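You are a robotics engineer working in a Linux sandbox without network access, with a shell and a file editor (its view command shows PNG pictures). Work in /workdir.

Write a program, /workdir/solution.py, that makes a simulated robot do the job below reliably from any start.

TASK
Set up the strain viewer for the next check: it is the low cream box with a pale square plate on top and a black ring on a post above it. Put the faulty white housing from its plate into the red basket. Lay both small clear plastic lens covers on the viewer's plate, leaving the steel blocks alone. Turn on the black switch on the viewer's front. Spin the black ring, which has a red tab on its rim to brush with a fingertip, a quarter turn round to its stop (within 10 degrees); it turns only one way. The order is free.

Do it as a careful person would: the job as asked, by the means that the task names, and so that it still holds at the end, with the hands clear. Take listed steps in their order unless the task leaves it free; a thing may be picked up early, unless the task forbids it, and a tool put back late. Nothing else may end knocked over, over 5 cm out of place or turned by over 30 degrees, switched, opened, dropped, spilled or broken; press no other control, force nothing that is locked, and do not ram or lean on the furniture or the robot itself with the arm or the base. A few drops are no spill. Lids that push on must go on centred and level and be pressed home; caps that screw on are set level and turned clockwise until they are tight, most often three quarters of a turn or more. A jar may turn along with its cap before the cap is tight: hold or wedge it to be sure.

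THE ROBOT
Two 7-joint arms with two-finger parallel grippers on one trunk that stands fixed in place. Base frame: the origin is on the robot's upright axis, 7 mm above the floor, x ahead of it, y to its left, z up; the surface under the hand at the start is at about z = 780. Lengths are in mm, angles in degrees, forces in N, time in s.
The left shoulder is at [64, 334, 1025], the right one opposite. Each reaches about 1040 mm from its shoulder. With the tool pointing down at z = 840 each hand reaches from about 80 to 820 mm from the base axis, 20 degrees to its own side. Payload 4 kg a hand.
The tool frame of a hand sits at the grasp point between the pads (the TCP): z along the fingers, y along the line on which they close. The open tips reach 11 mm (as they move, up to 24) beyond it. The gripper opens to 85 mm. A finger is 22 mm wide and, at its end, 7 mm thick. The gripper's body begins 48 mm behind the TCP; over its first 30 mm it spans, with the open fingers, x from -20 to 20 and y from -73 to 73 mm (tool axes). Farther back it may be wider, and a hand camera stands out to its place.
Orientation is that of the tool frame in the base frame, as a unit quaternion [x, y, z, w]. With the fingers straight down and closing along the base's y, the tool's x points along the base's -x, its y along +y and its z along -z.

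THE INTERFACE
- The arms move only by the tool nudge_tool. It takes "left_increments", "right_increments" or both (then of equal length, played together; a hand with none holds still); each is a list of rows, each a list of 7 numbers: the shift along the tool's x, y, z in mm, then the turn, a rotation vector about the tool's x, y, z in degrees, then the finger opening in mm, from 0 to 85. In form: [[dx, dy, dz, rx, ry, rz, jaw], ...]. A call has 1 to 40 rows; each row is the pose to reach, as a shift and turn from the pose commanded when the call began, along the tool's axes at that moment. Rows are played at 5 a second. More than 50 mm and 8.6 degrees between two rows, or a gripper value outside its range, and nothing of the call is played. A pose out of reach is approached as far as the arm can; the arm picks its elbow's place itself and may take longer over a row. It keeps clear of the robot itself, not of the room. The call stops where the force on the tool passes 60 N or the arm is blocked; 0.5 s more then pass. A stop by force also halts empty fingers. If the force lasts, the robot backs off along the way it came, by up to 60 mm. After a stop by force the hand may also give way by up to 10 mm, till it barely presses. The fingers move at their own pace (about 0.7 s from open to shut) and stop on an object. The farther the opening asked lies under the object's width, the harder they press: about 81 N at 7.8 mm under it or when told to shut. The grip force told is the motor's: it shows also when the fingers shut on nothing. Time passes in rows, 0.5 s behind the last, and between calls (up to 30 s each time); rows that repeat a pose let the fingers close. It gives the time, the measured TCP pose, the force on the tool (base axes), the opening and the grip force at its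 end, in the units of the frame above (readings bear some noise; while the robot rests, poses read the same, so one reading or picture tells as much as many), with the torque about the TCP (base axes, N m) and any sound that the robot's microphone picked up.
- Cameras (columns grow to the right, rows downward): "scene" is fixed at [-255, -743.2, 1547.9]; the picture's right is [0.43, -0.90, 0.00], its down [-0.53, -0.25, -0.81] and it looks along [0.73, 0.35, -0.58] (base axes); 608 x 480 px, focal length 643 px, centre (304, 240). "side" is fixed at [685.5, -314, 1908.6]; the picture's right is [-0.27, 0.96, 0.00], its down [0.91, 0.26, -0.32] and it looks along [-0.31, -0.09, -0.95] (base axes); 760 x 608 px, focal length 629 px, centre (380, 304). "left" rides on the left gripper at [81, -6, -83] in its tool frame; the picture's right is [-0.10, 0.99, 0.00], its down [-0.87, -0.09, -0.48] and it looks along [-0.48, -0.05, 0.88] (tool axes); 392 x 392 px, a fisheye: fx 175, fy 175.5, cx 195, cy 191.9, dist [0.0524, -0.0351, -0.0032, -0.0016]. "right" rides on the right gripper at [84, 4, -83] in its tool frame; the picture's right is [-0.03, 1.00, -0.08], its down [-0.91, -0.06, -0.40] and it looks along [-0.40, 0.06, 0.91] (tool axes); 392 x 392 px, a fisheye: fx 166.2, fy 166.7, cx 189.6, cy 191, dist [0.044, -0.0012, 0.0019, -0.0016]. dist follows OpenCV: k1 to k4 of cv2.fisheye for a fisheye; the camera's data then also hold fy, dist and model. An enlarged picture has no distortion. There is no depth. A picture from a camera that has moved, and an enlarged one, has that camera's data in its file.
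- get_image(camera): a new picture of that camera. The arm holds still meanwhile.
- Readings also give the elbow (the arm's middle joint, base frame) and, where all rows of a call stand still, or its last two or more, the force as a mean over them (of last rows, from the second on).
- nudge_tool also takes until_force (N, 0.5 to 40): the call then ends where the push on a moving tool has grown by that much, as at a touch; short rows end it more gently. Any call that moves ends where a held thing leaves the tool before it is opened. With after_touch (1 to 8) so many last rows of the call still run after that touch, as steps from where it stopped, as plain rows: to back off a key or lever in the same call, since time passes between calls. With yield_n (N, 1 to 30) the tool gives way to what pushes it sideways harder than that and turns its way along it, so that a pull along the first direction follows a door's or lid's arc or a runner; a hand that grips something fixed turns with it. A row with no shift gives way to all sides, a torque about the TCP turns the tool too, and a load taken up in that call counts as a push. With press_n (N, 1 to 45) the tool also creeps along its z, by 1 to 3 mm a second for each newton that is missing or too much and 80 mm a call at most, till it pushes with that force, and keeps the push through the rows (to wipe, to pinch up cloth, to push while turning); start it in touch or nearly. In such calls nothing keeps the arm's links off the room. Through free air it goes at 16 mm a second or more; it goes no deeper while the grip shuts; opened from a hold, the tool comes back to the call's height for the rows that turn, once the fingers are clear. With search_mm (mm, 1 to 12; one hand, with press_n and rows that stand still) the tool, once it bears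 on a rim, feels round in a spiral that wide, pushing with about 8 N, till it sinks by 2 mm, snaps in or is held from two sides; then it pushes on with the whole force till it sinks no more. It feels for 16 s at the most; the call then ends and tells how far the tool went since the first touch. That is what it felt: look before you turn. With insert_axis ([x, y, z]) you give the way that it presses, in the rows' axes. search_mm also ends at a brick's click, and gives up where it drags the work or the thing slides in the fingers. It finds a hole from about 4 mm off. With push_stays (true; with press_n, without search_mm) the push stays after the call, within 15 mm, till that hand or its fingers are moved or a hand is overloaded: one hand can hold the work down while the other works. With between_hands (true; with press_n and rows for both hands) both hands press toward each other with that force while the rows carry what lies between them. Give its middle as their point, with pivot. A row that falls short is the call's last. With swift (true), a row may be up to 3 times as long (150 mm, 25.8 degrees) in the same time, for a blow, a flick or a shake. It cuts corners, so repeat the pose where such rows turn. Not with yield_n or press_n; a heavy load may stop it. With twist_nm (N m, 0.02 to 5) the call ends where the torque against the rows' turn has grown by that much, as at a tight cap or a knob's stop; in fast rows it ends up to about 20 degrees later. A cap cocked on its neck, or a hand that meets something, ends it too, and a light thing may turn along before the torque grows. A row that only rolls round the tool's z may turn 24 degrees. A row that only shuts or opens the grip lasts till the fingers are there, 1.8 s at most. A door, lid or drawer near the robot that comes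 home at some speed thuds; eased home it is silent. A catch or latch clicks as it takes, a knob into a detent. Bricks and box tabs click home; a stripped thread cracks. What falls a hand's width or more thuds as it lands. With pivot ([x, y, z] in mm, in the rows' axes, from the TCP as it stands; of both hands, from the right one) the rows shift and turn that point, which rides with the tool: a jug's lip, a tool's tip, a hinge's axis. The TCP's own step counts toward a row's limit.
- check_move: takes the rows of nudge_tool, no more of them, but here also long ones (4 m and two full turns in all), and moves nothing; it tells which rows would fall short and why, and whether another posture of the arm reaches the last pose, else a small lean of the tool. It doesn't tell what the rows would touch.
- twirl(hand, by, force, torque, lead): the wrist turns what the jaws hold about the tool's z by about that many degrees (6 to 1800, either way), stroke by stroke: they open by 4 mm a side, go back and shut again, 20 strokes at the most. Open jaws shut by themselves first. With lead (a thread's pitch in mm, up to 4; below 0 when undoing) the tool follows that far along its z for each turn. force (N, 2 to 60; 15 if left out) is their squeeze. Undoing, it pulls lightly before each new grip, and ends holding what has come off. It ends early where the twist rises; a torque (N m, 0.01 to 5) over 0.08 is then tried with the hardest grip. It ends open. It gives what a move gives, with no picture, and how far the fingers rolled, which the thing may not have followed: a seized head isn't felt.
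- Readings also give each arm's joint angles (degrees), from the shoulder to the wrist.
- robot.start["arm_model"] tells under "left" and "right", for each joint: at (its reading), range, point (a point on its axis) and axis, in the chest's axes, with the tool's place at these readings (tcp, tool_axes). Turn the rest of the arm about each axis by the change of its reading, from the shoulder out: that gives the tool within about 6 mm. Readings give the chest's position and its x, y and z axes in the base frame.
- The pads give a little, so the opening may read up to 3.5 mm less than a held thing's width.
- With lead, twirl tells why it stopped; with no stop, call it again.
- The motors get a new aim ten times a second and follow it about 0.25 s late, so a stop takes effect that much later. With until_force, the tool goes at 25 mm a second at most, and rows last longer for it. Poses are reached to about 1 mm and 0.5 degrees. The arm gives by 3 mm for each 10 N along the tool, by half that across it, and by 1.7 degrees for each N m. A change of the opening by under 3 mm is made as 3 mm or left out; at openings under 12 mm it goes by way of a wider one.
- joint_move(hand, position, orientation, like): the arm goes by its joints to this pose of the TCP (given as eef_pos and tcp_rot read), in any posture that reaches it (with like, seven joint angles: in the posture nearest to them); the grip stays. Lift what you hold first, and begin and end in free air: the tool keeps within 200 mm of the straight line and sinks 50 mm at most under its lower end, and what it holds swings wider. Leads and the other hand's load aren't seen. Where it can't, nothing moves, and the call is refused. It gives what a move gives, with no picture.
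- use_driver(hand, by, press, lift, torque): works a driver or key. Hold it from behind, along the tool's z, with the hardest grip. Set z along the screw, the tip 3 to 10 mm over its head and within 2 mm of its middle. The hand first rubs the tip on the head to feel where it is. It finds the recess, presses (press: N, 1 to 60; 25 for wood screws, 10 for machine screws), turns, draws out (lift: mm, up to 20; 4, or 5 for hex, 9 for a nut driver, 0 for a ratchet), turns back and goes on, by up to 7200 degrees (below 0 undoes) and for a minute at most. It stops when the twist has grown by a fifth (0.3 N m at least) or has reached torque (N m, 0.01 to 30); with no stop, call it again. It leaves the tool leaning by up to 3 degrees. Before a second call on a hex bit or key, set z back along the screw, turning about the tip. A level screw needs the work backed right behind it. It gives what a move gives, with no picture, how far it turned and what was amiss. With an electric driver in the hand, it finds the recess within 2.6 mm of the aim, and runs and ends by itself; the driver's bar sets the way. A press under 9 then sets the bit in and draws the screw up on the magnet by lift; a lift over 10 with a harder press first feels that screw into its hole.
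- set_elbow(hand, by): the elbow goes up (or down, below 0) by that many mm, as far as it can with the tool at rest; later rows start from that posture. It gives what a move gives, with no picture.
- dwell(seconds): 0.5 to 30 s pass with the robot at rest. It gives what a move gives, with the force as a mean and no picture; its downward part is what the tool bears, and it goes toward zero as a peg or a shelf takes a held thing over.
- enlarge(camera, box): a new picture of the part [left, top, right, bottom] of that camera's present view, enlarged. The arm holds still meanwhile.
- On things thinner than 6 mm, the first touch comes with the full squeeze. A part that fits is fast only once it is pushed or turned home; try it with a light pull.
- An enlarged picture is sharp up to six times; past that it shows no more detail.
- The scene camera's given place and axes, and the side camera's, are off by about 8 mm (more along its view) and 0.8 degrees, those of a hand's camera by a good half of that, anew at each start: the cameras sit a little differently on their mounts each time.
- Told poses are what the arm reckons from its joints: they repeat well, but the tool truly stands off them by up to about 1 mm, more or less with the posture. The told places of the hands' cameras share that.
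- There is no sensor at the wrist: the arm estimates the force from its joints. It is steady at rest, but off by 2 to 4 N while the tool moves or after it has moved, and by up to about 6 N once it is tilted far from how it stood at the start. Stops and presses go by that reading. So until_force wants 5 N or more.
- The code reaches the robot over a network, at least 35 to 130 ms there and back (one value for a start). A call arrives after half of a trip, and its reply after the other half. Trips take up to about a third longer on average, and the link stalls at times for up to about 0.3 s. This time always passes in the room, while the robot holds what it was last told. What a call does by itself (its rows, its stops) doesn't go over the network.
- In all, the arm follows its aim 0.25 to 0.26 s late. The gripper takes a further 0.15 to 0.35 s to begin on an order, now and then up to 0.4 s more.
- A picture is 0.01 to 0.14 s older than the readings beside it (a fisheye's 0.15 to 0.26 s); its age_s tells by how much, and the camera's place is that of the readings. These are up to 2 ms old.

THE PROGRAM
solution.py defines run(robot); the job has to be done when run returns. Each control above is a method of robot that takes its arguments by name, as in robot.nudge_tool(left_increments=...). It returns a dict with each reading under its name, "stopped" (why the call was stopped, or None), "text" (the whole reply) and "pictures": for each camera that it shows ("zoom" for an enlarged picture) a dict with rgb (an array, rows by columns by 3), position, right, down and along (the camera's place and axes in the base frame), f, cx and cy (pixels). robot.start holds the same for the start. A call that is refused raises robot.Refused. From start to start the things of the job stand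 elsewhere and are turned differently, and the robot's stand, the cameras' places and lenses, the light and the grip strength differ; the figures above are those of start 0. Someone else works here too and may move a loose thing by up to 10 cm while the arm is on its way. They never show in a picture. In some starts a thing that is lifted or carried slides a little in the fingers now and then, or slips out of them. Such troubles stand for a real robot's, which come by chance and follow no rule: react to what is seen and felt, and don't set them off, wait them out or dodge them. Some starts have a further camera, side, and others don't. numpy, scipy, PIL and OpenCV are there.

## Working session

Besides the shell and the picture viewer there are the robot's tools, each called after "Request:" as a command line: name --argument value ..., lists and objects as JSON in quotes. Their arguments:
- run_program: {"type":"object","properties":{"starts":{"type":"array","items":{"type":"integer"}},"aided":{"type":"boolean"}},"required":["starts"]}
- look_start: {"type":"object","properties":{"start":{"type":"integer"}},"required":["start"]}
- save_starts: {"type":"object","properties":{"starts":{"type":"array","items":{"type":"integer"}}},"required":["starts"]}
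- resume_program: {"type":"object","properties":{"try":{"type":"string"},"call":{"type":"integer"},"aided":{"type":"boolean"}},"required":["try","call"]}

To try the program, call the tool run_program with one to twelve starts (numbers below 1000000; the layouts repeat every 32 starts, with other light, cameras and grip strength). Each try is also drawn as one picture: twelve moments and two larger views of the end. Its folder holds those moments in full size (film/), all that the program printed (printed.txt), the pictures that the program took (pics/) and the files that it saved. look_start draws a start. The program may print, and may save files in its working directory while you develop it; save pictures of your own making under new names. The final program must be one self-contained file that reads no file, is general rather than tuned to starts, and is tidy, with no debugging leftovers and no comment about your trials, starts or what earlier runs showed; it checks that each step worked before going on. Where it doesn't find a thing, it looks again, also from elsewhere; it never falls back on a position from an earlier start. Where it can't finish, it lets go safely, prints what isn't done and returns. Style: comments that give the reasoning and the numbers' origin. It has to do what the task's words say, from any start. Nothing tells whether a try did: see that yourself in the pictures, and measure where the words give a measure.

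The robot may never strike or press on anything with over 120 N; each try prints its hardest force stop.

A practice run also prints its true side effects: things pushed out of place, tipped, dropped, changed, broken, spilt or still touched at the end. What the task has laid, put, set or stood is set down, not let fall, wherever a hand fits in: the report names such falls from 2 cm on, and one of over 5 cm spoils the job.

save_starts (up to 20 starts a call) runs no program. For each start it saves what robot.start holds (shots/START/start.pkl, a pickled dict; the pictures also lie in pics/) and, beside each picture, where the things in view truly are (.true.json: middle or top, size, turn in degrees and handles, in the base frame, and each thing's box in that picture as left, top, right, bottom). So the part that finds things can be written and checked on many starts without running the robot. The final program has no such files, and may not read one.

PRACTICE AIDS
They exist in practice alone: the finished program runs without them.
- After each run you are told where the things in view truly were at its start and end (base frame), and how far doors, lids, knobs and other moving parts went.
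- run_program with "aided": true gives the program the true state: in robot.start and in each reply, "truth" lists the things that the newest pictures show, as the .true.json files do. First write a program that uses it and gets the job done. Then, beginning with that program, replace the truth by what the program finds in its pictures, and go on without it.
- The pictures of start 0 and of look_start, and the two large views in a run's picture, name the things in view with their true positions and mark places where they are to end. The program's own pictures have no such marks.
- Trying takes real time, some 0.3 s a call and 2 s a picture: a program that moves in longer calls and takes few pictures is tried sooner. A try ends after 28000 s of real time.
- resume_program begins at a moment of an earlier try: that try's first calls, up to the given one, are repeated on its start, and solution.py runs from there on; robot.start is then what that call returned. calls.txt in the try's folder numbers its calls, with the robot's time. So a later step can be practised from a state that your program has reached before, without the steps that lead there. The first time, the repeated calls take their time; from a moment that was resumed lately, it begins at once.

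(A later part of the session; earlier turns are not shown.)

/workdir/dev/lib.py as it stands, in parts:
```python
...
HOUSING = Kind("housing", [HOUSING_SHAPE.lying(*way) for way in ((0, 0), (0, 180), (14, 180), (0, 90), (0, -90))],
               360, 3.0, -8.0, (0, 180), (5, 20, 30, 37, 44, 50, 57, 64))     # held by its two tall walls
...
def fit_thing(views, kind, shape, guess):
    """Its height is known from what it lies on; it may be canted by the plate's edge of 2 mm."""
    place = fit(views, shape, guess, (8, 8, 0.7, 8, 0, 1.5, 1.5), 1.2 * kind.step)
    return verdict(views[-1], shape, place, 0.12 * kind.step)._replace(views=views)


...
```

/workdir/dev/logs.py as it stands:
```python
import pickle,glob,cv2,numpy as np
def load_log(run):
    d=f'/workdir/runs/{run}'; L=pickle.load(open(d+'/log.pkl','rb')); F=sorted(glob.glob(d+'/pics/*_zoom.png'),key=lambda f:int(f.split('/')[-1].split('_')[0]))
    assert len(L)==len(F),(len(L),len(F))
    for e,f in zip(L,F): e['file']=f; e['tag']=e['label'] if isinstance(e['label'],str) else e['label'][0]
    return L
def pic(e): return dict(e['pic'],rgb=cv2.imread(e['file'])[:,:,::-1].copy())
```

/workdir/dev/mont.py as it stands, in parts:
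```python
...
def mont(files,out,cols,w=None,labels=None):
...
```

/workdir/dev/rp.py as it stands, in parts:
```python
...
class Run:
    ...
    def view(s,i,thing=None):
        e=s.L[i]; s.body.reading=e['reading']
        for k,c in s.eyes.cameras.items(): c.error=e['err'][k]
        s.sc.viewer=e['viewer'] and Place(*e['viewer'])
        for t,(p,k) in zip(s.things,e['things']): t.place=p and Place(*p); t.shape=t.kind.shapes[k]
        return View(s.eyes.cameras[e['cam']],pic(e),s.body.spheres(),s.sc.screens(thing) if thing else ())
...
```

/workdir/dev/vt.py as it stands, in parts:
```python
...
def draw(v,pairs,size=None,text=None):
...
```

```bash
cd /workdir/dev && cat src/60_camera.py src/35_looks.py src/45_scene.py
```

```text
# ----------------------------------------------------------------------------------------------
# Cameras. All looking is done in enlarged pictures: they are sharper and have no distortion.
# ----------------------------------------------------------------------------------------------


class Camera:
    def __init__(self, name, picture, arm=None):
        self.name, self.arm, self.told = name, arm, told_pose(picture)
        self.size = np.array(picture["rgb"].shape[1::-1])
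        self.focal = np.array([picture["f"], picture.get("fy", picture["f"])])
        self.centre = np.array([picture["cx"], picture["cy"]])
        self.fisheye = picture["dist"] if picture.get("model") == "fisheye" else None
        # How it truly sits against its told place (mm and degrees in its own axes), and the stated size of that.
        self.error = np.zeros(6)
        self.slack = np.array([8, 8, 14, 0.8, 0.8, 0.8]) * (0.5 if arm else 1)

    def corrected(self, told):
        return told @ pose(Rotation.from_rotvec(self.error[3:], degrees=True).as_matrix(), self.error[:3])

    def now(self, reading):
        return self.corrected(self.arm.read_pose(reading) @ self.arm.camera if self.arm else self.told)

    def pixels(self, slopes):
        """Where rays with these slopes against the camera's axis lie in the whole picture."""
        if self.fisheye is not None:
            angle = np.arctan(np.linalg.norm(slopes, axis=-1, keepdims=True))
            slopes = unit(slopes) * angle * np.polyval([*self.fisheye[::-1], 1], angle ** 2)
        return self.centre + self.focal * slopes

    def box(self, reading, points):
        """The part of the picture to enlarge for these points, or None if they are out of view. Beyond
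        a slope of 1.6 an enlarged picture is too stretched to be of use; past six times nothing is gained."""
        local = apply(np.linalg.inv(self.now(reading)), points)
        slopes = np.clip(local[:, :2] / np.maximum(local[:, 2:], 1), -1.6, 1.6)
        pixels = np.clip(self.pixels(slopes), 0, self.size)
        if local[:, 2].max() < 30 or np.ptp(slopes, axis=0).min() < 0.01 or np.ptp(pixels, axis=0).min() < 6:
            return None
        # A fisheye's box is widened till it holds its own straightened corners, so the innermost ones count.
        frame = self.pixels(corners(slopes.min(0), slopes.max(0))).reshape(2, 2, 2)
        low = np.clip([frame[0, :, 0].max(), frame[:, 0, 1].max()], 0, self.size)
        high = np.clip([frame[1, :, 0].min(), frame[:, 1, 1].min()], 0, self.size)
        half = np.maximum(high - low, self.size / 8) / 2
        middle = np.clip((low + high) / 2, half, self.size - half)
        return np.round([*(middle - half), *(middle + half)]).astype(int).tolist()


def blur(image, sigma):
    return cv2.GaussianBlur(image, (0, 0), sigma)


class View:
    """A picture without distortion. robot: spheres round the robot's parts as they stood.
    screens: pairs of a shape and its place that may hide what is sought."""

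    def __init__(self, camera, picture, robot, screens=()):
        self.camera, self.told, self.robot, self.screens = camera, told_pose(picture), robot, screens
        self.lens = np.array([[picture["f"], 0, picture["cx"] - 0.5], [0, picture["f"], picture["cy"] - 0.5], [0, 0, 1]])
        self.rgb = picture["rgb"].astype(np.float32)
        self.size = np.array(self.rgb.shape[1::-1])
        self.fields = {}

    @property
    def eye(self):
        return apply(self.told, self.camera.error[:3])

    def rays(self, points):
        """Pixels times depth, and depth."""
        return apply(np.linalg.inv(self.camera.corrected(self.told)), points) @ self.lens.T

    def pixels(self, points):
        rays = self.rays(points)
        return rays[..., :2] / np.maximum(rays[..., 2:], 1)

    def per_mm(self, points):
        return self.lens[0, 0] / max(np.median(self.rays(points)[:, 2]), 30)

    def outline(self, shape, place, count):
        points, pieces = shape.edges(place.to_model(self.eye), count)
        return place.to_base(points), place.scale * pieces @ place.axes.T

    @cached_property
    def unexplained(self):
        """0 within about 1 mm of the screens' own edges, which could pass for a thing's; 1 elsewhere."""
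        mask = np.ones(self.size[::-1], np.uint8)
        for shape, place in self.screens:
            points, pieces = self.outline(shape, place, 800)
            ends = np.stack([points - pieces / 2, points + pieces / 2], axis=1)[self.frames(points)]
            if len(ends):
                width = int(2 * self.per_mm(ends[:, 0])) + 2
                cv2.polylines(mask, list(self.pixels(ends).round().astype(np.int32)), False, 0, width)
        return mask

    def frames(self, points):
        pixels = self.pixels(points)
        return ((pixels > 2) & (pixels < self.size - 3)).all(1) & (self.rays(points)[:, 2] > 30)

    def shows(self, points):
        shown = self.frames(points)
        to_robot, radii = self.robot[:, :3] - self.eye, self.robot[:, 3]
        along, distance = unit(points - self.eye) @ to_robot.T, np.linalg.norm(points - self.eye, axis=1)
        shown &= ~((along > radii) & (along < distance[:, None]) & ((to_robot ** 2).sum(1) - along ** 2 < radii ** 2)).any(1)
        for shape, place in self.screens:
            shown &= ~shape.hides(place.to_model(self.eye), place.to_model(points))
        return shown

    def read(self, image, points, shifts):
        """The image's values at each point (columns) after each shift (rows)."""
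        rays = self.rays(points).astype(np.float32).T[:, None]
        rays = rays + (self.rays(shifts) - self.rays(np.zeros(3))).astype(np.float32).T[:, :, None]
        u, v = rays[:2] / np.maximum(rays[2], 1) + 0.5
        width, height = self.size.tolist()
        at = np.clip(v, 0, height - 1).astype(np.int32) * width + np.clip(u, 0, width - 1).astype(np.int32)
        return image.reshape(width * height, *image.shape[2:]).take(at, axis=0)

    @cached_property
    def tones(self):
        """How dark and how red each pixel is, from 0 to 1. Black parts have under 0.35 of the bench's
        brightness. In red ones red exceeds the other colours by over 0.5 of itself; a colour cast gives 0.2."""
        rgb = blur(self.rgb, 0.8)
        brightness = rgb.max(2)
        red = np.clip(((rgb[..., 0] - rgb[..., 1:].max(2)) / (rgb[..., 0] + 12) - 0.25) / 0.15, 0, 1)
        dark = np.clip((0.55 - brightness / (np.percentile(brightness, 80) + 1)) / 0.2, 0, 1)
        return np.pad(np.dstack([dark * (1 - red), red])[1:-1, 1:-1], ((1, 1), (1, 1), (0, 0)), constant_values=0.15)

    def keep_red_outlines(self):
        """Wipe out all edges but those round red things. They get the faint contrast of a pale part."""
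        red = binary_fill_holes(self.tones[..., 1] > 0.5)[..., None]
        self.tones, self.rgb = red * np.float32(RED), red * np.float32([3, 3, 3])

    def edge_field(self, sigma):
        """For each pixel a complex number: its phase is twice the direction across the edge, its size
        goes to 1 on any edge that stands out of the grain, however faint. Soft shading is taken off."""
        sigma = 1.26 ** round(np.log(max(sigma, 0.8)) / np.log(1.26))
        if sigma not in self.fields:
            sharp = blur(self.rgb, sigma) - 0.85 * blur(self.rgb, 3 * sigma)
            slope = cv2.Sobel(sharp, -1, 1, 0) + 1j * cv2.Sobel(sharp, -1, 0, 1)
            energy = (np.abs(slope) ** 2).sum(2)
            grain = np.percentile(energy[::4, ::4], 35) + (0.2 / sigma) ** 2
            field = (slope ** 2).sum(2) / (np.maximum(energy, blur(energy, 1.5 * sigma)) + 4 * grain)
            self.fields[sigma] = np.pad(field[1:-1, 1:-1], 1).astype(np.complex64) * self.unexplained
        return self.fields[sigma]

    def directions(self, points, pieces):
        """How pieces of edge run in the picture, as complex numbers."""
        return unit(self.pixels(points + pieces) - self.pixels(points)) @ [1, 1j]

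    def edge_evidence(self, points, pieces, shifts, grain):
        """For each piece of edge after each shift: 1 where the picture has such an edge, -1 where it has
        one across it, and 0 where it has none. Clutter thus adds up to nothing. grain is the blur in mm;
        it sets how exactly the edges have to lie."""
        field = self.edge_field(grain * self.per_mm(points))
        return (self.read(field, points, shifts) * np.conj(-self.directions(points, pieces) ** 2).astype(np.complex64)).real

    def nearest_edges(self, points, pieces, reach):
        """Look up to reach mm across each piece of edge. Returns where an edge is, the direction across
        it (mm per pixel) and whether there is one. Averaging along the piece brings out faint edges."""
        pixels, per_mm = self.pixels(points), self.per_mm(points)
        along = self.pixels(points + pieces) - pixels
        across = unit(along[:, ::-1] * [1, -1])
        reach = max(reach * per_mm, 2)
        steps = np.arange(-reach - 3, reach + 3, 0.5)
        strips = (pixels[:, None, None] + along[:, None, None] * np.linspace(-0.5, 0.5, 7)[:, None, None]
                  + across[:, None, None] * steps[:, None]).astype(np.float32)
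        colours = cv2.remap(self.rgb, strips.reshape(len(points), -1, 2), None, cv2.INTER_LINEAR,
                            borderMode=cv2.BORDER_REPLICATE).reshape(len(points), 7, -1, 3).mean(1)
        slope = np.linalg.norm(gaussian_filter1d(colours, 2, axis=1, order=1), axis=2)
        grain = np.percentile(slope, 25) + 0.02
        before, peak, after, steps = slope[:, :-2], slope[:, 1:-1], slope[:, 2:], steps[1:-1]
        merit = (peak > before) & (peak >= after) & (peak > 2 * grain) & (np.abs(steps) <= reach)
        merit = merit * peak / (peak + 6 * grain) * np.exp(-0.7 * (steps / reach) ** 2)
        best = np.arange(len(points)), merit.argmax(1)
        offset = steps[best[1]] + 0.25 * (after - before)[best] / np.maximum((2 * peak - before - after)[best], 1e-6)
        return pixels + across * offset[:, None], across / per_mm, merit[best] > 0


# ----------------------------------------------------------------------------------------------
# How things look. White and clear parts on a pale bench have no colour to go by under changing
# light, but their edges are sharp; so each thing is a few convex solids whose edges are sought.
# ----------------------------------------------------------------------------------------------

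PALE, DARK, RED = (0, 0), (1, 0), (0, 1)
# The least bend, in degrees, at which an edge inside the outline shows. Black parts show none.
CRISP, ROUND, BLACK = 35, 80, 180


class Shape:
    """solids: pairs of corner points and one of the bends above. marks: pairs of points and their tone."""

    def __init__(self, solids, marks=()):
        self.solids, self.planes, ends, faces, creases = solids, [], [], [], []
        for points, bend in solids:
            hull = ConvexHull(points)
            self.planes.append(np.unique(hull.equations.round(4), axis=0))
            for (face, corner), other in np.ndenumerate(hull.neighbors):
                cos = hull.equations[face, :3] @ hull.equations[other, :3]
                if face < other and cos < 0.9995:
                    ends.append(hull.points[np.delete(hull.simplices[face], corner)])
                    faces.append(hull.equations[[face, other]])
                    creases.append(cos < np.cos(np.radians(bend)))
        self.ends, self.faces, self.creases = np.array(ends), np.array(faces), np.array(creases)
        self.marks = np.array([(*point, *tone) for points, tone in marks for point in points]).reshape(-1, 5)
        self.points = np.vstack([points for points, _ in solids])
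        self.size = np.ptp(self.points, axis=0)

    def hides(self, eye, points):
        """Whether the ray from each point to the eye goes more than 0.2 mm deep through a solid."""
        hidden = np.zeros(len(points), bool)
        for planes in self.planes:
            outside, rate = points @ planes[:, :3].T + planes[:, 3] + 0.2, (eye - points) @ planes[:, :3].T + 1e-9
            crossing = -outside / rate
            hidden |= np.where(rate < 0, crossing, 0).max(1, initial=0) < np.where(rate > 0, crossing, 1).min(1, initial=1)
        return hidden

    def edges(self, eye, count):
        """Up to count points spread over the edges that show from the eye, and the piece of edge at each."""
        facing = self.faces[..., :3] @ eye + self.faces[..., 3] > 0
        first, last = self.ends[(facing.sum(1) == 1) | (facing.all(1) & self.creases)].transpose(1, 0, 2)
        lengths = np.cumsum([0, *np.linalg.norm(last - first, axis=1)])
        at = (np.arange(count) + 0.5) * lengths[-1] / count
        edge = np.searchsorted(lengths, at) - 1
        ways = unit(last - first)[edge]
        points = first[edge] + ways * (at - lengths[edge])[:, None]
        shown = ~self.hides(eye, points)
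        return points[shown], ways[shown] * lengths[-1] / count

    def lying(self, pitch, roll):
        """The same thing on another face, with the middle of its foot at the origin again."""
        axes = Place(0, 0, 0, 0, 1, pitch, roll).axes
        points = self.points @ axes.T
        foot = points.min(0) + np.ptp(points, axis=0) * [0.5, 0.5, 0]
        return Shape([(part @ axes.T - foot, bend) for part, bend in self.solids])


def slab(outline, *heights):
    return np.array([(x, y, z) for x, y in outline for z in heights], float)


def disc(x, y, radius, sides=16):
    return [(x, y) + radius * heading(angle)[:2] for angle in np.arange(sides) * 360 / sides]


def rounded(half_x, half_y, radius):
    return [p for sx in (-1, 1) for sy in (-1, 1) for p in disc(sx * (half_x - radius), sy * (half_y - radius), radius)]


def chamfered(low, high, by):
    return np.vstack([corners(low + inset, high - inset) for inset in by * (1 - np.eye(3))])


TAB = slab(disc(-TAB_ORBIT, 0, TAB_RADIUS), RING_TOP, TAB_TOP)
PADDLE = chamfered((-20, -PADDLE_THICKNESS / 2, -15), (0, PADDLE_THICKNESS / 2, 15), 2)
COLLAR = slab(disc(0, 0, 10.7), 0, 8)[:, [2, 0, 1]]

TAB_SHAPE = Shape([(TAB, ROUND)], [(slab(disc(-TAB_ORBIT, 0, 3, 3), 297, 308, 319), RED)])    # about the ring's axis
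SWITCH_SHAPE = Shape([(PADDLE, BLACK), (COLLAR, BLACK)], [(corners((-14, -1, -9), (-6, 1, 9)), DARK)])    # about its hub
VIEWER_SHAPE = Shape(
    [(corners((-70, -70, BOX_TOP), (70, 70, PLATE_TOP)), CRISP),
     (chamfered((-100, -100, FOOT_TOP), (100, 100, BOX_TOP), 8), CRISP),
     (chamfered((-120, -120, 0), (160, 120, FOOT_TOP), 3), CRISP),
     (slab(disc(125, 0, 9), FOOT_TOP, 299), ROUND),
     (chamfered((65, -12, 275), (135, 12, 290), 3), BLACK),
     (np.vstack([slab(disc(0, 0, 66.8, 12), -4, 4), slab(disc(0, 0, 60, 12), -8, 8)]) + RING_MIDDLE, BLACK),
     *((slab(disc(x, y, 7.5), FOOT_TOP, 19), BLACK) for x in (-104, 144) for y in (-104, 104))],
    [(slab(disc(0, 0, 56, 7), 0) + RING_MIDDLE, DARK), (slab([(85, 0), (98, 0), (111, 0)], 283), DARK),
     (slab(disc(0, 0, 80, 8), BOX_TOP), PALE)])

# The basket is found by its red outline alone: its lattice and rim have too many like edges.
BASKET_SHAPE = Shape(
    [(np.vstack([corners((-93, -64, 0), (93, 64, 0)), corners((-118, -88, 58), (118, 88, 61))]), BLACK)],
    [(slab(itertools.product((-100, -35, 35, 100), (-70, 0, 70)), 58), RED)])

COVER_SHAPE = Shape([(slab(rounded(26.7, 17.8, 6), 0, 12.5), ROUND), (slab(rounded(24, 15, 6), 11.5, 16), ROUND)])

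HOUSING_SHAPE = Shape(     # floor, left wall, right wall, end wall, rib
    [(slab([(-33, -23.5), (-33, 23.5), (18, 23.5), (29.3, 14.7), (33.7, 2), (32.3, -12.5), (24, -23.5)], 0, 3), ROUND),
     (slab([(-33.5, 0), (-33.5, 20), (-10, 20), (2, 17.5), (12, 11), (18, 2), (18, 0)], 21, 24)[:, [0, 2, 1]], ROUND),
     (slab([(-33.5, 0), (-33.5, 20), (0, 20), (10, 17), (19, 11), (24, 3.5), (24, 0)], -24, -21)[:, [0, 2, 1]], ROUND),
     (corners((-33.5, -23.5, 0), (-30.5, 23.5, 19.7)), ROUND),
     (corners((1, -22, 2), (3, 22, 10)), ROUND)])

# These only serve to tell what is hidden.
BASKET_WALLS = Shape([(corners(low, high), ROUND) for name, low, high, _ in basket_blocks() if name == "basket"])
GAUGE_AND_BOOTH = Shape([(corners(low, high), BLACK) for name, low, high, _ in FIXTURES if name in ("gauge", "light booth")])


# ----------------------------------------------------------------------------------------------
# What is known about the workplace.
# ----------------------------------------------------------------------------------------------

# shapes: the thing on each face that it can lie on. period: the turn after which it looks the same.
# step: of the sweeps for it, in mm. hold_at: where along its length it is gripped. sides: the
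# directions, in its own frame, from which the hand may come. tilts: the fingers' angles from the upright.
Kind = namedtuple("Kind", "name shapes period step hold_at sides tilts")
HOUSING = Kind("housing", [HOUSING_SHAPE.lying(*way) for way in ((0, 0), (0, 180), (14, 180), (0, 90), (0, -90))],
               360, 3.0, -8.0, (0, 180), (5, 20, 30, 37, 44, 50, 57, 64))     # held by its two tall walls
COVER = Kind("lens cover", [COVER_SHAPE.lying(0, roll) for roll in (0, 180, 90, -90)],
             180, 3.0, 0.0, (0, 90, 180, 270), (5, 20, 30, 37, 44, 57))
BASKET = Kind("basket", [BASKET_SHAPE], 180, 8.0, 0.0, (), ())


class Thing:
    def __init__(self, kind):
        self.kind, self.place, self.shape = kind, None, kind.shapes[0]
        self.views = ()      # the pictures that show it at this place
        self.fallen = False  # whether it slipped out of the fingers when it was last held

    @property
    def on_edge(self):
        return self.shape.size[2] > self.shape.size[1]

    def moved_to(self, place):
        self.place, self.views = place, ()

    def believe(self, match):
        """Take a match over, if there is one. Returns whether there is."""
        if match:
            self.place, self.shape, self.views = match.place, match.shape, match.views
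        return bool(match)


class Scene:
    def __init__(self):
        self.viewer, self.ring_turn = None, 0.0
        self.doubt = 60.0     # mm by which the viewer may be off: one far camera can't tell size from distance
        self.housing, self.basket, self.covers = Thing(HOUSING), Thing(BASKET), [Thing(COVER), Thing(COVER)]

    def known_things(self, without):
        return [thing for thing in (self.basket, self.housing, *self.covers) if thing.place and thing is not without]

    def room(self, arm_spheres=NO_LOAD, target=None, without=None):
        groups = [(self.viewer, FIXTURES + tab_block(self.ring_turn))]
        for thing in self.known_things(without):
            solid = solid_block("target" if thing is target else "thing", thing.shape.size)
            groups.append((thing.place, basket_blocks() if thing is self.basket else solid))
        return Room(groups, self.doubt, arm_spheres)

    def screens(self, sought):
        things = [(BASKET_WALLS if thing is self.basket else thing.shape, thing.place) for thing in self.known_things(sought)]
        return [(VIEWER_SHAPE, self.viewer), (GAUGE_AND_BOOTH, self.viewer), *things]

    def in_basket(self, place):
        if not self.basket.place:
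            return False
        x, y, z = np.abs(self.basket.place.to_model(place.foot))
        return x < 95 and y < 65 and z < 30

    def on_plate(self, place):
        """A cover reaches 30 mm from its middle, so this keeps all of it on the plate of 140 mm."""
        x, y, z = np.abs(self.viewer.to_model(place.foot) - PLATE_TOP * EZ)
        return max(x, y) < 40 and z < 5

    def let_down(self, thing, points):
        """The points let down on to whatever would bear the thing there."""
        x, y, _ = self.viewer.to_model(points).T
        heights = np.select([np.maximum(abs(x), abs(y)) < 96, (100 < x) & (x < 160) & (abs(y) < 120)], [PLATE_TOP, FOOT_TOP])
        if self.basket in self.known_things(thing):
            heights += BASKET_FLOOR * (np.abs(self.basket.place.to_model(points))[:, :2] < (95, 65)).all(1)
        return self.viewer.to_base(np.column_stack([x, y, heights]))

    def resting(self, thing, place):
        return place._replace(z=self.let_down(thing, [place.foot])[0, 2], scale=self.viewer.scale)

    def possible_feet(self, thing, points):
        """Those of the points, let down, at which the thing could lie. This rules out the other cover
        and the corner with the steel blocks."""
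        feet = self.let_down(thing, points)
        spots = self.viewer.to_model(feet)[:, :2]
        on_bench = ((spots > BENCH[:2]) & (spots < BENCH[2:])).all(1)
        may_share = ("lead", "thing") if thing is self.basket else ("lead",)
        return feet[on_bench & (self.room(without=thing).gap(feet[:, None] + 12 * EZ, np.zeros(1), may_share) > 6)]

    def support(self, place):
        """The names of the blocks that a thing at this place lies on."""
        height = self.viewer.to_model(place.foot)[2]
        if self.in_basket(place):
            return "basket floor", "bench"
        return ("box",) if height > 60 else ("foot",) if height > 10 else ("bench",)

    def is_free(self, thing, place, gap):
        """Whether the thing could lie here: well on a surface, and with this gap all round."""
        x, y, z = self.viewer.to_model(place.foot)
        on_top = max(abs(x), abs(y)) < 76 if z > 60 else x > BENCH[0] + 45 and y > BENCH[1] + 45
        rim = place.to_base(thing.shape.size * list(itertools.product((-0.5, 0, 0.5), (-0.5, 0, 0.5), [0.4])))
        return on_top and self.room(without=thing).gap(rim[None], np.zeros(1), self.support(place))[0] >= gap

    def fall_toll(self, tools):
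        """The harm if a load fell from these tool poses. Hard parts bounce about as far as they
        fall, so it is the greater the nearer the bench's edges are. The plate's middle catches a fall."""
        x, y, z = self.viewer.to_model(tools[..., :3, 3]).T
        fall = z - 25 - PLATE_TOP * np.clip((90 - np.maximum(abs(x), abs(y))) / 40, 0, 1)     # it hangs 25 mm low
        return (fall / 60) ** 2 * (1 + 8 * np.exp((BENCH[0] - x) / 90) + 8 * np.exp((BENCH[1] - y) / 90))

    # Spots are pairs of a place and its cost.

    def basket_spots(self):
        basket = self.basket.place
        return [(Place(*basket.to_base([x, y, BASKET_FLOOR]), basket.yaw + turn, basket.scale), np.hypot(x, 2 * y) / 200)
                for x, y, turn in itertools.product((-50, 0, 50), (-20, 0, 20), range(0, 360, 30))]

    def plate_spots(self):
        """Toward the plate's corners, so that either cover leaves room for the other and the fingers."""
        return [(Place(*self.viewer.to_base([x, y, PLATE_TOP]), self.viewer.yaw + turn, self.viewer.scale), 0.0)
                for x, y, turn in itertools.product((-29, 29), (-29, 29), range(0, 360, 15))]

    def open_spots(self, thing):
        """Bare bench to the left and right of the viewer, for a change of grip."""
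        spots = [Place(*self.viewer.to_base([x, y, 0]), 0.0, self.viewer.scale)
                 for x, y in itertools.product((-190, -110, -30, 50), (-215, -180, 185, 225))]
        spots = [s for s in spots if np.linalg.norm(s.foot - thing.place.foot) > 40 and self.is_free(thing, s, 35)]
        return [(spot._replace(yaw=turn), 0.0) for spot in spots for turn in range(0, 360, 30)]
```

```bash
cd /workdir/dev && cat rp.py bb.py dbg.py ck.sh; ls /workdir/runs | tail -30
```

```text
"""replay helpers for logs of the camera-driven program"""
from vt import *
SH=[*HOUSING.shapes,*COVER.shapes,BASKET_SHAPE,VIEWER_SHAPE,TAB_SHAPE,SWITCH_SHAPE]
class Run:
    def __init__(s,run):
        d=glob.glob(f'/workdir/runs/{run}')[0]; D=pickle.load(open(d+'/log.pkl','rb')); s.L=D['log']; s.start=D['start']; s.name=run
        F=sorted(glob.glob(d+'/pics/*_zoom.png'),key=lambda f:int(f.split('/')[-1].split('_')[0]))
        for e,f in zip(s.L,F): e['file']=f
        s.body=Body(s); s.eyes=Eyes(s.body); s.sc=s.eyes.scene; s.sc.doubt=0; s.things=[s.sc.basket,s.sc.housing,*s.sc.covers]
    def view(s,i,thing=None):
        e=s.L[i]; s.body.reading=e['reading']
        for k,c in s.eyes.cameras.items(): c.error=e['err'][k]
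        s.sc.viewer=e['viewer'] and Place(*e['viewer'])
        for t,(p,k) in zip(s.things,e['things']): t.place=p and Place(*p); t.shape=t.kind.shapes[k]
        return View(s.eyes.cameras[e['cam']],pic(e),s.body.spheres(),s.sc.screens(thing) if thing else ())
    def show(s,i,size=380):
        v=s.view(i); b=s.L[i].get('best')
        return draw(v,[(SH[b[1]],Place(*b[2]))] if b else [],size,f'{s.name[9:]}/{i} {b[0] if b else 0:.2f}')
if __name__=='__main__':
    I=[]
    for a in sys.argv[1:]:
        run,idx=a.split(':'); r=Run(run); I+=[r.show(int(i)) for i in idx.split(',')]
    mont(I,'m1.png',4)
from rp import *
def one(run):
    try: r=Run(run)
    except Exception as e: return []
    n=int(run.split('start')[1]); T=truth(n%32); tv=true_viewer(T); tb=true_place(T,'reject basket'); out=[]
    idx=[i for i,e in enumerate(r.L) if e.get('best') and SH[e['best'][1]] is BASKET_SHAPE and e['best'][0]>.2][:5]
    for i in idx:
        v=r.view(i,r.sc.basket); sc=r.sc; v.keep_red_outlines()
        if 'reject basket' in r.L[i]['T'] and 0: tp=true_place(r.L[i]['T'],'reject basket')
        else: tp=Place(*sc.viewer.to_base(tv.to_model(tb.foot)),tb.yaw-tv.yaw+sc.viewer.yaw,sc.viewer.scale)
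        sh=v.shows(v.outline(BASKET_SHAPE,tp,200)[0]).mean()
        rg=np.random.default_rng(i); res=[]
        m0=fit_thing([v],BASKET,BASKET_SHAPE,tp)
        for k in range(2):
            feet=sc.possible_feet(sc.basket,tp.foot+[*rg.uniform(-20,20,2),0]+BASKET.step*grid((-7,-7,0),(7,7,0),1))
            t0=time.process_time(); M=thing_matches(v,BASKET,feet,sc.viewer.scale)
            if M: m=M[0]; res.append((m.score,np.linalg.norm(m.place.foot-tp.foot),abs(wrap(m.place.yaw-tp.yaw,180))))
            else: res.append((0,0,0))
        out.append((run,i,v.camera.name,sh,m0.score,np.linalg.norm(m0.place.foot-tp.foot),res))
    return out
R=[d.split('/')[-1] for d in sorted(glob.glob('/workdir/runs/01[567]_*'))]
A=[x for o in pmap(one,R) for x in o]
bad=0; miss=0; E=[]
for run,i,c,sh,s0,e0,res in A:
    b=any(s>LIKELY and (e>6 or y>2) for s,e,y in res); m=sh>.5 and any(s<LIKELY for s,e,y in res); bad+=b; miss+=m
    E+=[(s,e,y) for s,e,y in res if s>LIKELY]
    if b or m: print(run,i,c,f'{sh:.2f} {s0:.2f} {e0:.1f}',np.array(res).ravel())
print(len(A),'bad',bad,'miss',miss,np.percentile(E,[10,50,90,100],axis=0))


# ---- development tracing ----
import pickle, time
def run(robot):
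    np.set_printoptions(precision=1,suppress=True,linewidth=200)
    body=Body(robot); eyes=Eyes(body); job=Job(body,eyes); sc=eyes.scene; LOG=[]; out=open('trace.txt','w'); G=globals()
    T={t['name']:t for t in robot.start.get('truth',[])}
    def say(*a): print(f"{body.reading['time']:.0f} #{len(LOG)-1}",*a,file=out,flush=True)
    class R:
        Refused=robot.Refused
        def __getattr__(s,n): return getattr(robot,n)
        def enlarge(s,camera,box):
            r=robot.enlarge(camera=camera,box=box); T.update({t['name']:t for t in r.get('truth',[])})
            LOG.append(dict(cam=camera,label='x',box=box,T=dict(T),reading={k:v for k,v in body.reading.items() if k not in('pictures','truth','text','arm_model')},pic={k:v for k,v in r['pictures']['zoom'].items() if k!='rgb'},
              err={k:c.error.copy() for k,c in eyes.cameras.items()},viewer=sc.viewer and tuple(sc.viewer),things=[(t.place and tuple(t.place),t.kind.shapes.index(t.shape)) for t in (sc.basket,sc.housing,*sc.covers)]))
            return r
    body.robot=R(); send=body.send
    def logged(c,**a):
        try: r=send(c,**a)
        except Refusal as e: say('refused',c,str(e)[:150]); raise
        if c=='dwell': return r
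        Q=body.reading; H=a.get('hand') or [k for k in a if 'incr' in k][0].split('_')[0]
        dq=np.abs(np.array(a['like'])-Q[H+'_joint angles']).max() if 'like' in a else 0
        snd=[l for l in Q['text'].split('\n') if 'sound' in l or 'out of reach' in l]
        if r or dq>8 or snd or np.linalg.norm(Q[H+'_ft_force'])>9: say('  !',c,r and r[:90],'F',Q[H+'_ft_force'],'w',Q[H+'_width'],'dq',round(dq),snd)
        return r
    body.send=logged
    SH=[*HOUSING.shapes,*COVER.shapes,BASKET_SHAPE,VIEWER_SHAPE,TAB_SHAPE,SWITCH_SHAPE]
    S=[]; fs=first_sure
    def fs2(batches,least=LIKELY):
        def each():
            for b in batches:
                b=ranked(b)
                if b: S.append(round(float(b[0].score),2)); LOG[-1]['best']=(b[0].score,SH.index(b[0].shape),tuple(b[0].place))
                yield b
        return fs(each(),least)
    G['first_sure']=fs2
    av=align_viewer
    def av2(*a):
        m=av(*a); S.append(round(float(m.score),2)); return m
    G['align_viewer']=av2
    ft=fit_thing; FT=[]
    def ft2(*a):
        m=ft(*a); FT.append(round(float(m.score),2)); LOG[-1]['best']=(m.score,SH.index(m.shape),tuple(m.place)); return m
    G['fit_thing']=ft2
    def err(t):
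        if not t.place: return ''
        s=f"{t.kind.name[:4]} at {sc.viewer.to_model(t.place.foot)} yaw {(t.place.yaw-sc.viewer.yaw)%360:.0f} sh {t.kind.shapes.index(t.shape)}"
        C=[d for n,d in T.items() if t.kind.name in n]
        if C:
            d=min(C,key=lambda d:np.linalg.norm(t.place.foot[:2]-d['centre'][:2])); p=t.kind.period
            s+=f" ERR {t.place.foot-[*d['centre'][:2],d['foot_top_z'][0]]} {(t.place.yaw-d['yaw']+p/2)%p-p/2:.1f} tilt {d['tilt']}"
        return s
    def verr():
        v=sc.viewer
        if not v or 'reject basket' not in T: return ''
        st=T['strain viewer stage']; return f"ERR {v.to_base([0,0,92])-st['top']} {(v.yaw-st['yaw']+90)%360-180:.1f} {v.scale-T['reject basket']['size'][0]/236:.3f}"
    def wrap(o,name,info):
        f=getattr(o,name)
        def g(*a):
            i,j=len(S),len(FT); t0=time.process_time(); r=f(*a); Z=S[i:]; say(name,info(r,*a),(Z if len(Z)<6 else f'{len(Z)} tiles {sorted(Z)[::-1][:4]}') or FT[j:] or '',f'cpu {time.process_time()-t0:.0f}'); return r
        setattr(o,name,g)
    for n in('find_near','find_anywhere','confirm'): wrap(eyes,n,lambda r,t,*a:f'{r} {err(t)}')
    wrap(eyes,'find_viewer',lambda r:f'{r} {verr()}')
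    wrap(eyes,'measure_viewer',lambda r,c,d:f'{r} {c.name} {np.array(sc.viewer[:4])} {sc.viewer.scale:.3f} {verr()} cam {c.error}')
    for n in('switch_turn','ring_turn'): wrap(eyes,n,lambda r:f"{r and round(r,1)} true {[T[k]['now'] for k in T if 'now' in T[k]]}")
    wrap(job,'plan_transfer',lambda r,t,s:r and f'{r.cost:.1f} tilt {np.degrees(np.arccos(-r.grip.take[2,2])):.0f} w {r.grip.width:.0f}')
    wrap(job,'plan_push',lambda r,t:sc.viewer.to_model(r[1].foot))
    wrap(job,'stroke',lambda r,*a:f'{r:.1f}')
    wrap(body,'set_jaw',lambda r,arm,o:f'{o:.1f} {body.width(arm)}')
    try: job.run()
    finally: pickle.dump(dict(log=LOG,start={k:v for k,v in robot.start.items()}),open('log.pkl','wb')); out.close()
#!/bin/bash
# anomalies in the traces of a run
for d in /workdir/runs/$1*; do echo "== $(basename $d)"; grep -E "refused|  !" $d/trace.txt | grep -v -E "nudge_tool None F|stopped in row (9|10|11) " | cut -c1-170 | head -${2:-8}; grep -E "find_viewer|plan_push|find_anywhere False|_turn" $d/trace.txt | cut -d' ' -f3- | sed 's/ true \[\]//; s/ cpu.*//; s/find_viewer True//' | tr '\n' ';' | cut -c1-420; echo; done
018_start43
018_start44
018_start45
018_start47
018_start55
018_start56
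019_start45
020_start48
020_start50
020_start58
020_start59
020_start60
020_start61
020_start62
020_start63
021_start63
022_start63
023_start63
024_start131
024_start135
024_start142
024_start143
024_start150
024_start153
024_start154
024_start155
024_start156
024_start157
024_start158
024_start159
```

```bash
cd /workdir/dev && head -70 /workdir/runs/024_start143/trace.txt | cut -c1-220; cat /workdir/runs/024_start143/printed.txt | head -20
```

```text
0 #1 find_viewer True  [0.66] cpu 7
18 #3 measure_viewer True right [ 277.3 -719.1  890.9  185.5] 1.080  cam [-0.  -0.   0.  -0.2  0.2 -0.1] [0.4] cpu 1
33 #3   ! joint_move None F [0.3, -2.1, 0.3] w 85.3 dq 8 []
48 #3   ! joint_move None F [2.4, -3.3, -1.0] w 85.3 dq 56 []
54 #5 measure_viewer True right [ 278.  -724.5  882.1  185.7] 1.108  cam [-0.1 -1.3 -5.  -0.   0.3 -0.2] [0.57] cpu 0
61 #7 measure_viewer True right [ 277.7 -725.9  884.1  185.6] 1.095  cam [ 0.5 -3.7  0.  -0.1  0.4 -0.1] [0.51] cpu 0
61 #9 measure_viewer True scene [ 277.8 -725.9  887.5  185.6] 1.074  cam [  0.1   1.4 -19.2   0.8  -0.1  -1. ] [0.66] cpu 1
61 #12 find_near True bask at [-47.9 204.5   0.7] yaw 184 sh 0 [0.9] cpu 0
61 #12 find_anywhere True bask at [-47.9 204.5   0.7] yaw 184 sh 0 [0.42, 0.75, 0.9] cpu 1
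61 #15 find_near True hous at [-27.1 -49.9  92. ] yaw 204 sh 1 [0.63] cpu 1
61 #15 find_anywhere True hous at [-27.1 -49.9  92. ] yaw 204 sh 1 [0.2, 0.67, 0.63] cpu 4
61 #23 find_near True lens at [219.6 121.4   0. ] yaw 208 sh 0 [0.65] cpu 0
61 #23 find_anywhere True lens at [219.6 121.4   0. ] yaw 208 sh 0 8 tiles [0.67, 0.65, 0.22, 0.18] cpu 7
61 #72 find_near True lens at [  82.5 -250.9    0. ] yaw 320 sh 0 [0.45, 0.46] cpu 1
61 #72 find_anywhere True lens at [  82.5 -250.9    0. ] yaw 320 sh 0 47 tiles [0.46, 0.46, 0.45, 0.43] cpu 37
61 #73 confirm True bask at [-45.  200.   -0.1] yaw 185 sh 0 [0.37] cpu 0
61 #75 confirm True hous at [-27.1 -49.9  92. ] yaw 204 sh 1 [0.18, 0.63] cpu 0
118 #77 measure_viewer True right [ 277.7 -726.1  886.9  185.6] 1.078  cam [ 1.1 -6.   6.4 -0.2  0.3 -0.1] [0.54] cpu 0
118 #79 find_near False hous at [-27.  -49.9  92.2] yaw 204 sh 1 [0.14, 0.19] cpu 2
118 #126 find_anywhere False hous at [-27.  -49.9  92.2] yaw 204 sh 1 45 tiles [0.28, 0.26, 0.25, 0.23] cpu 60
190 #128 measure_viewer True right [ 277.7 -726.1  886.7  185.6] 1.079  cam [ 1.1 -6.1  6.  -0.2  0.3 -0.1] [0.44] cpu 0
190 #130 find_near False hous at [-27.  -49.8  92.3] yaw 204 sh 1 [0.23, 0.19] cpu 2
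190 #168 find_anywhere False hous at [-27.  -49.8  92.3] yaw 204 sh 1 35 tiles [0.27, 0.22, 0.22, 0.21] cpu 45
249 #170 measure_viewer False right [ 277.7 -726.1  886.7  185.6] 1.079  cam [ 1.1 -6.1  6.  -0.2  0.3 -0.1] [0.36] cpu 0
249 #172 find_near False hous at [-27.  -49.8  92.3] yaw 204 sh 1 [0.1, 0.1] cpu 2
249 #217 find_anywhere False hous at [-27.  -49.8  92.3] yaw 204 sh 1 44 tiles [0.35, 0.26, 0.25, 0.24] cpu 58
323 #219 measure_viewer True right [ 277.6 -726.1  886.7  185.6] 1.079  cam [ 1.6 -5.8  6.2 -0.2  0.3 -0.2] [0.56] cpu 0
323 #267 find_anywhere False hous at [-27.1 -49.8  92.3] yaw 204 sh 1 44 tiles [0.34, 0.27, 0.26, 0.23] cpu 52
389 #269 measure_viewer True right [ 277.6 -726.1  886.3  185.4] 1.081  cam [ 1.4 -5.5  5.5 -0.2  0.2  0. ] [0.54] cpu 0
389 #310 find_anywhere False hous at [-26.9 -49.8  92.5] yaw 205 sh 1 38 tiles [0.3, 0.26, 0.24, 0.22] cpu 42
440 #312 measure_viewer False right [ 277.6 -726.1  886.3  185.4] 1.081  cam [ 1.4 -5.5  5.5 -0.2  0.2  0. ] [0.32] cpu 0
440 #314 find_near False hous at [-26.9 -49.8  92.5] yaw 205 sh 1 [0.06, 0.34] cpu 1
440 #360 find_anywhere False hous at [-26.9 -49.8  92.5] yaw 205 sh 1 40 tiles [0.23, 0.2, 0.19, 0.19] cpu 50
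501 #362 measure_viewer True right [ 277.5 -726.1  886.4  185.4] 1.081  cam [ 1.3 -5.6  5.6 -0.2  0.2  0. ] [0.41] cpu 0
501 #414 find_near False hous at [-50.4  90.7  91.8] yaw 194 sh 1 [0.17, 0.07] cpu 1
501 #414 find_anywhere True hous at [-50.4  90.7  91.8] yaw 194 sh 1 50 tiles [0.42, 0.29, 0.26, 0.21] cpu 59
567 #416 measure_viewer False right [ 277.5 -726.1  886.4  185.4] 1.081  cam [ 1.3 -5.6  5.6 -0.2  0.2  0. ] [0.36] cpu 0
567 #418 find_near False hous at [-50.4  90.7  91.8] yaw 194 sh 1 [0.17, -0.01] cpu 1
567 #473 find_anywhere False hous at [-50.4  90.7  91.8] yaw 194 sh 1 55 tiles [0.27, 0.27, 0.2, 0.2] cpu 56
635 #475 measure_viewer True right [ 277.5 -726.1  886.4  185.4] 1.080  cam [ 1.3 -5.5  5.8 -0.1  0.2  0. ] [0.46] cpu 0
635 #477 find_near False hous at [-50.4  90.8  91.8] yaw 194 sh 1 [0.05, 0.13] cpu 1
635 #520 find_anywhere False hous at [-50.4  90.8  91.8] yaw 194 sh 1 42 tiles [0.36, 0.36, 0.28, 0.22] cpu 45
692 #522 measure_viewer False right [ 277.5 -726.1  886.4  185.4] 1.080  cam [ 1.3 -5.5  5.8 -0.1  0.2  0. ] [0.33] cpu 0
692 #524 find_near False hous at [-50.4  90.8  91.8] yaw 194 sh 1 [0.08, 0.08] cpu 1
692 #553 find_near False hous at [ 84.5 151.5  -0. ] yaw 95 sh 4 [0.08, 0.16] cpu 1
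692 #553 find_anywhere True hous at [ 84.5 151.5  -0. ] yaw 95 sh 4 29 tiles [0.48, 0.22, 0.21, 0.19] cpu 35
743 #555 measure_viewer True right [ 277.5 -726.1  886.4  185.4] 1.080  cam [ 1.3 -5.5  5.7 -0.1  0.2  0. ] [0.53] cpu 0
743 #557 find_near False hous at [ 84.5 151.5  -0. ] yaw 95 sh 4 [0.15, 0.18] cpu 1
743 #600 find_anywhere False hous at [ 84.5 151.5  -0. ] yaw 95 sh 4 39 tiles [0.35, 0.27, 0.22, 0.22] cpu 46
800 #602 measure_viewer True right [ 277.5 -726.1  886.5  185.4] 1.080  cam [ 1.3 -5.5  5.7 -0.1  0.2  0. ] [0.58] cpu 0
800 #604 find_near False hous at [ 84.5 151.5  -0. ] yaw 95 sh 4 [0.17, 0.17] cpu 1
800 #650 find_anywhere False hous at [ 84.5 151.5  -0. ] yaw 95 sh 4 41 tiles [0.23, 0.22, 0.22, 0.21] cpu 46
869 #652 measure_viewer False right [ 277.5 -726.1  886.5  185.4] 1.080  cam [ 1.3 -5.5  5.7 -0.1  0.2  0. ] [0.31] cpu 0
869 #654 find_near False hous at [ 84.5 151.5  -0. ] yaw 95 sh 4 [0.0, 0.01] cpu 1
869 #698 find_anywhere False hous at [ 84.5 151.5  -0. ] yaw 95 sh 4 41 tiles [0.31, 0.27, 0.26, 0.25] cpu 43
926 #700 measure_viewer True right [ 277.4 -726.1  886.5  185.4] 1.081  cam [ 1.2 -5.5  5.5 -0.2  0.2  0. ] [0.42] cpu 0
926 #752 find_anywhere False hous at [ 84.4 151.5  -0.1] yaw 95 sh 4 48 tiles [0.3, 0.26, 0.25, 0.24] cpu 52
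986 #754 measure_viewer True right [ 277.3 -726.   886.6  185.4] 1.081  cam [ 1.2 -5.5  5.3 -0.2  0.2  0. ] [0.64] cpu 0
986 #807 find_anywhere False hous at [ 84.3 151.5  -0.1] yaw 95 sh 4 51 tiles [0.3, 0.26, 0.23, 0.22] cpu 54
986 #809 confirm True lens at [217.4 121.4   0.9] yaw 208 sh 0 [0.2, 0.66] cpu 0
1046 #811 measure_viewer True right [ 277.3 -726.   886.6  185.4] 1.081  cam [ 1.1 -5.4  5.2 -0.2  0.3  0. ] [0.7] cpu 0
1046 #813 find_near True lens at [220.7 120.9  -0.1] yaw 208 sh 0 [0.3, 0.45] cpu 1
1046 #813 plan_transfer 7.7 tilt 30 w 58  cpu 14
1064 #813 set_jaw 72.7 73.1  cpu 0
1067 #815 confirm False lens at [220.7 120.9  -0.1] yaw 208 sh 0 [-0.03, -0.02] cpu 0
1069 #815 set_jaw 85.0 85.3  cpu 0
1072 #816 measure_viewer True right [ 277.2 -725.9  886.6  185.4] 1.081  cam [ 1.1 -5.2  5.1 -0.1  0.3  0. ] [0.66] cpu 0
1072 #818 find_near False lens at [220.6 120.9  -0.1] yaw 208 sh 0 [0.01, 0.18] cpu 1
1072 #821 find_near True lens at [231.5  58.1   0. ] yaw 205 sh 0 [0.63] cpu 0
1072 #821 find_anywhere True lens at [231.5  58.1   0. ] yaw 205 sh 0 [0.34, 0.65, 0.63] cpu 2
Could not put the faulty housing into the basket: the housing isn't to be found.
Trying again: the lens cover isn't seen where it was.
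Trying again: the lens cover isn't seen where it was.
Could not lay the other lens cover on the plate: the lens cover isn't to be found.
Could not put the faulty housing into the basket: the housing isn't to be found.
Could not lay the other lens cover on the plate: the robot refused a move (it found no way there; nothing moved).
Not done: put the faulty housing into the basket; lay the other lens cover on the plate.
```

```bash
cd /workdir/dev && cat vt.py; cat src/55_body.py
```

```text
"""vision test helpers"""
import sys,time,json,glob,os,pickle
from truths import truth,start
from logs import load_log,pic
from mont import mont
exec(open('lib.py').read())
RUNS=['007_start%d'%i for i in range(1,7)]+['013_start%d'%i for i in (7,25,27,22,33,37,8,9,15,21,29,32)]
def true_viewer(T):
    s=T['reject basket']['size'][0]/236; st=T['strain viewer stage']
    return Place(*st['top'][:2],st['top'][2]-92*s,st['yaw']+90,s)
def true_place(T,n):
    d=T[n]; return Place(*d['centre'][:2],d['foot_top_z'][0],d['yaw'],true_viewer(T).scale)
class R0:
    def __init__(s,n): s.start=start(n)
def rig(n):
    body=Body(R0(n)); arms={a.hand:a for a in body.arms}
    return body,{k:Camera(k,p,arms.get(k)) for k,p in body.reading['pictures'].items()}
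def robot_spheres(body,reading):
    return np.vstack([a.outline(reading,np.vstack([finger_spheres(w:=min(reading[a.hand+'_width'],85)),body_spheres(w,a.camera)])) for a in body.arms])
def draw(v,pairs,size=None,text=None):
    im=np.ascontiguousarray(v.rgb[:,:,::-1].astype(np.uint8)); k=size/im.shape[1] if size else 1
    im=cv2.resize(im,None,fx=k,fy=k,interpolation=cv2.INTER_AREA if k<1 else cv2.INTER_CUBIC)
    for (sh,p),c in zip(pairs,[(0,255,0),(255,0,255),(255,128,0),(0,0,255)]*9):
        P,_=v.outline(sh,p,int(80+sh.size.max()*1.5)); ok=v.shows(P)
        for u,o in zip((v.pixels(P)+.5)*k,ok):
            if abs(u).max()<5000: cv2.circle(im,(int(u[0]),int(u[1])),1 if o else 0,c,-1)
    if text: cv2.putText(im,text,(3,14),0,.5,(0,0,255),2)
    return im
def wrap(a,p=360): return (a+p/2)%p-p/2
def pmap(f,L):
    import multiprocessing as mp
    cv2.setNumThreads(1)
    with mp.get_context('fork').Pool(2) as p:
        for r in p.imap(f,L): yield r
np.set_printoptions(precision=2,suppress=True,linewidth=200)
# ----------------------------------------------------------------------------------------------
# Driving the arms.
# ----------------------------------------------------------------------------------------------

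GUARD = 8.0       # N that end a stroke as a touch: twice the error of the force reading


class Refusal(Trouble):
    pass


class Body:
    """Turns poses and postures into the robot's controls, and keeps the latest readings."""

    def __init__(self, robot):
        self.robot, self.reading = robot, robot.start
        self.arms = [Arm(hand, robot.start) for hand in ("left", "right")]
        self.jaw = {arm: min(self.width(arm), WIDE_OPEN) for arm in self.arms}
        self.aim = {arm: self.tool(arm) for arm in self.arms}     # rows count from the pose last commanded
        self.settled = True

    def tool(self, arm):
        return arm.read_pose(self.reading)

    def joints(self, arm):
        return arm.read_joints(self.reading)

    def width(self, arm):
        return self.reading[arm.hand + "_width"]

    def force(self, arm):
        return np.array(self.reading[arm.hand + "_ft_force"])

    def spheres(self):
        """Both arms as they stand, to tell what they hide from a camera."""
        return np.vstack([arm.outline(self.reading, np.vstack([finger_spheres(width), body_spheres(width, arm.camera)]))
                          for arm in self.arms for width in [min(self.width(arm), WIDE_OPEN)]])

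    def send(self, control, **arguments):
        """Returns why the call was stopped, or None."""
        try:
            reply = getattr(self.robot, control)(**arguments)
        except self.robot.Refused as refusal:
            raise Refusal(f"the robot refused a move ({refusal})") from None
        self.reading, self.settled = {**self.reading, **reply}, control == "dwell"
        return reply["stopped"]

    def enlarge(self, camera, box):
        """A picture may be 0.26 s older than the pose that comes with it, so the arm has to rest first."""
        if not self.settled:
            self.send("dwell", seconds=0.5)
        return self.robot.enlarge(camera=camera, box=box)["pictures"]["zoom"]

    def note_aim(self, arm, goal):
        cut_short = self.reading["stopped"] or "out of reach" in self.reading["text"]
        self.aim[arm] = self.tool(arm) if cut_short else goal

    def glide(self, arm, poses, step=20.0, guard=None):
        """Through the poses in straight lines, step mm and 6 degrees a row at the most.
        Returns why it was stopped, or None."""
        path = [self.aim[arm]]
        for goal in poses:
            here = path[-1]
            shift, turn = goal[:3, 3] - here[:3, 3], Rotation.from_matrix(here[:3, :3].T @ goal[:3, :3]).as_rotvec()
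            count = int(max(np.linalg.norm(shift) / step, np.degrees(np.linalg.norm(turn)) / 6)) + 1
            path += [pose(here[:3, :3] @ Rotation.from_rotvec(t * turn).as_matrix(), here[:3, 3] + t * shift)
                     for t in np.arange(1, count + 1) / count]
        for first in range(1, len(path), 40):
            part = path[first:first + 40]
            steps = np.linalg.inv(self.aim[arm]) @ np.array(part)
            rows = np.column_stack([steps[:, :3, 3], Rotation.from_matrix(steps[:, :3, :3]).as_rotvec(degrees=True),
                                    np.full(len(steps), self.jaw[arm])])
            arguments = {arm.hand + "_increments": rows.tolist(), **({"until_force": guard} if guard else {})}
            stopped = self.send("nudge_tool", **arguments)
            self.note_aim(arm, part[-1])
            if stopped:
                return stopped
        return None

    def set_jaw(self, arm, opening):
        """The gripper may take 0.75 s to begin and 0.7 s to move, so the pose is held for six rows."""
        self.jaw[arm] = float(np.clip(opening, 0, WIDE_OPEN))
        self.send("nudge_tool", **{arm.hand + "_increments": [[0, 0, 0, 0, 0, 0, self.jaw[arm]]] * 6})
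        self.note_aim(arm, self.aim[arm])

    def go_to(self, arm, posture):
        """Returns why it was stopped, or None."""
        goal = arm.forward(posture)[0][0]
        stopped = self.send("joint_move", hand=arm.hand, position=goal[:3, 3].tolist(),
                            orientation=Rotation.from_matrix(goal[:3, :3]).as_quat().tolist(),
                            like=np.degrees(posture).tolist())
        self.note_aim(arm, goal)
        return stopped
```

```bash
cd /workdir/dev && export OMP_NUM_THREADS=1 OPENBLAS_NUM_THREADS=1 && cat > t1.py <<'E'
from rp import *
r=Run('024_start143'); I=[]
for i in (74,75,78,129,171,313):
    v=r.view(i,r.sc.housing); h=r.sc.housing
    m=fit_thing([v],HOUSING,h.shape,h.place)
    print(i,v.camera.name,m.score,m.place.foot-h.place.foot,(v.rgb.min(2)>250).mean(),(v.rgb.max(2)>250).mean(),np.percentile(v.rgb,[50,80,95],axis=(0,1)).ravel())
    I.append(draw(v,[],380,str(i)))
    w=v.rgb.copy(); v.rgb=np.clip((w-225)*8,0,255); I.append(draw(v,[(h.shape,m.place)],380,f'{m.score:.2f}'))
mont(I,'m1.png',4)
E
python3 t1.py
```

```text
74 right 0.18345587366816665 [-0.32 -0.09 -0.01] 0.8097081945022907 0.8367477092877967 [255. 255. 255. 255. 255. 255. 255. 255. 255.]
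75 scene 0.6363921096000844 [ 0.    0.06 -0.  ] 0.0 0.0 [178. 160. 167. 195. 176. 188. 229. 202. 208.]
78 right 0.13235822294136473 [ 0.08  0.14 -0.1 ] 0.666844543940025 0.7444424198250729 [254. 254. 254. 255. 255. 255. 255. 255. 255.]
129 right 0.24312790058261027 [-0.06  0.22  0.05] 0.7792065805914202 0.8105086422324032 [255. 254. 254. 255. 255. 255. 255. 255. 255.]
171 right 0.14836438021132123 [ 0.39 -0.56  0.15] 0.7212424510620574 0.8263418887963349 [255. 254. 254. 255. 255. 255. 255. 255. 255.]
313 right 0.08282705758416989 [-0.62  0.17  0.01] 0.8224698042482299 0.8725531028738026 [255. 255. 255. 255. 255. 255. 255. 255. 255.]
```

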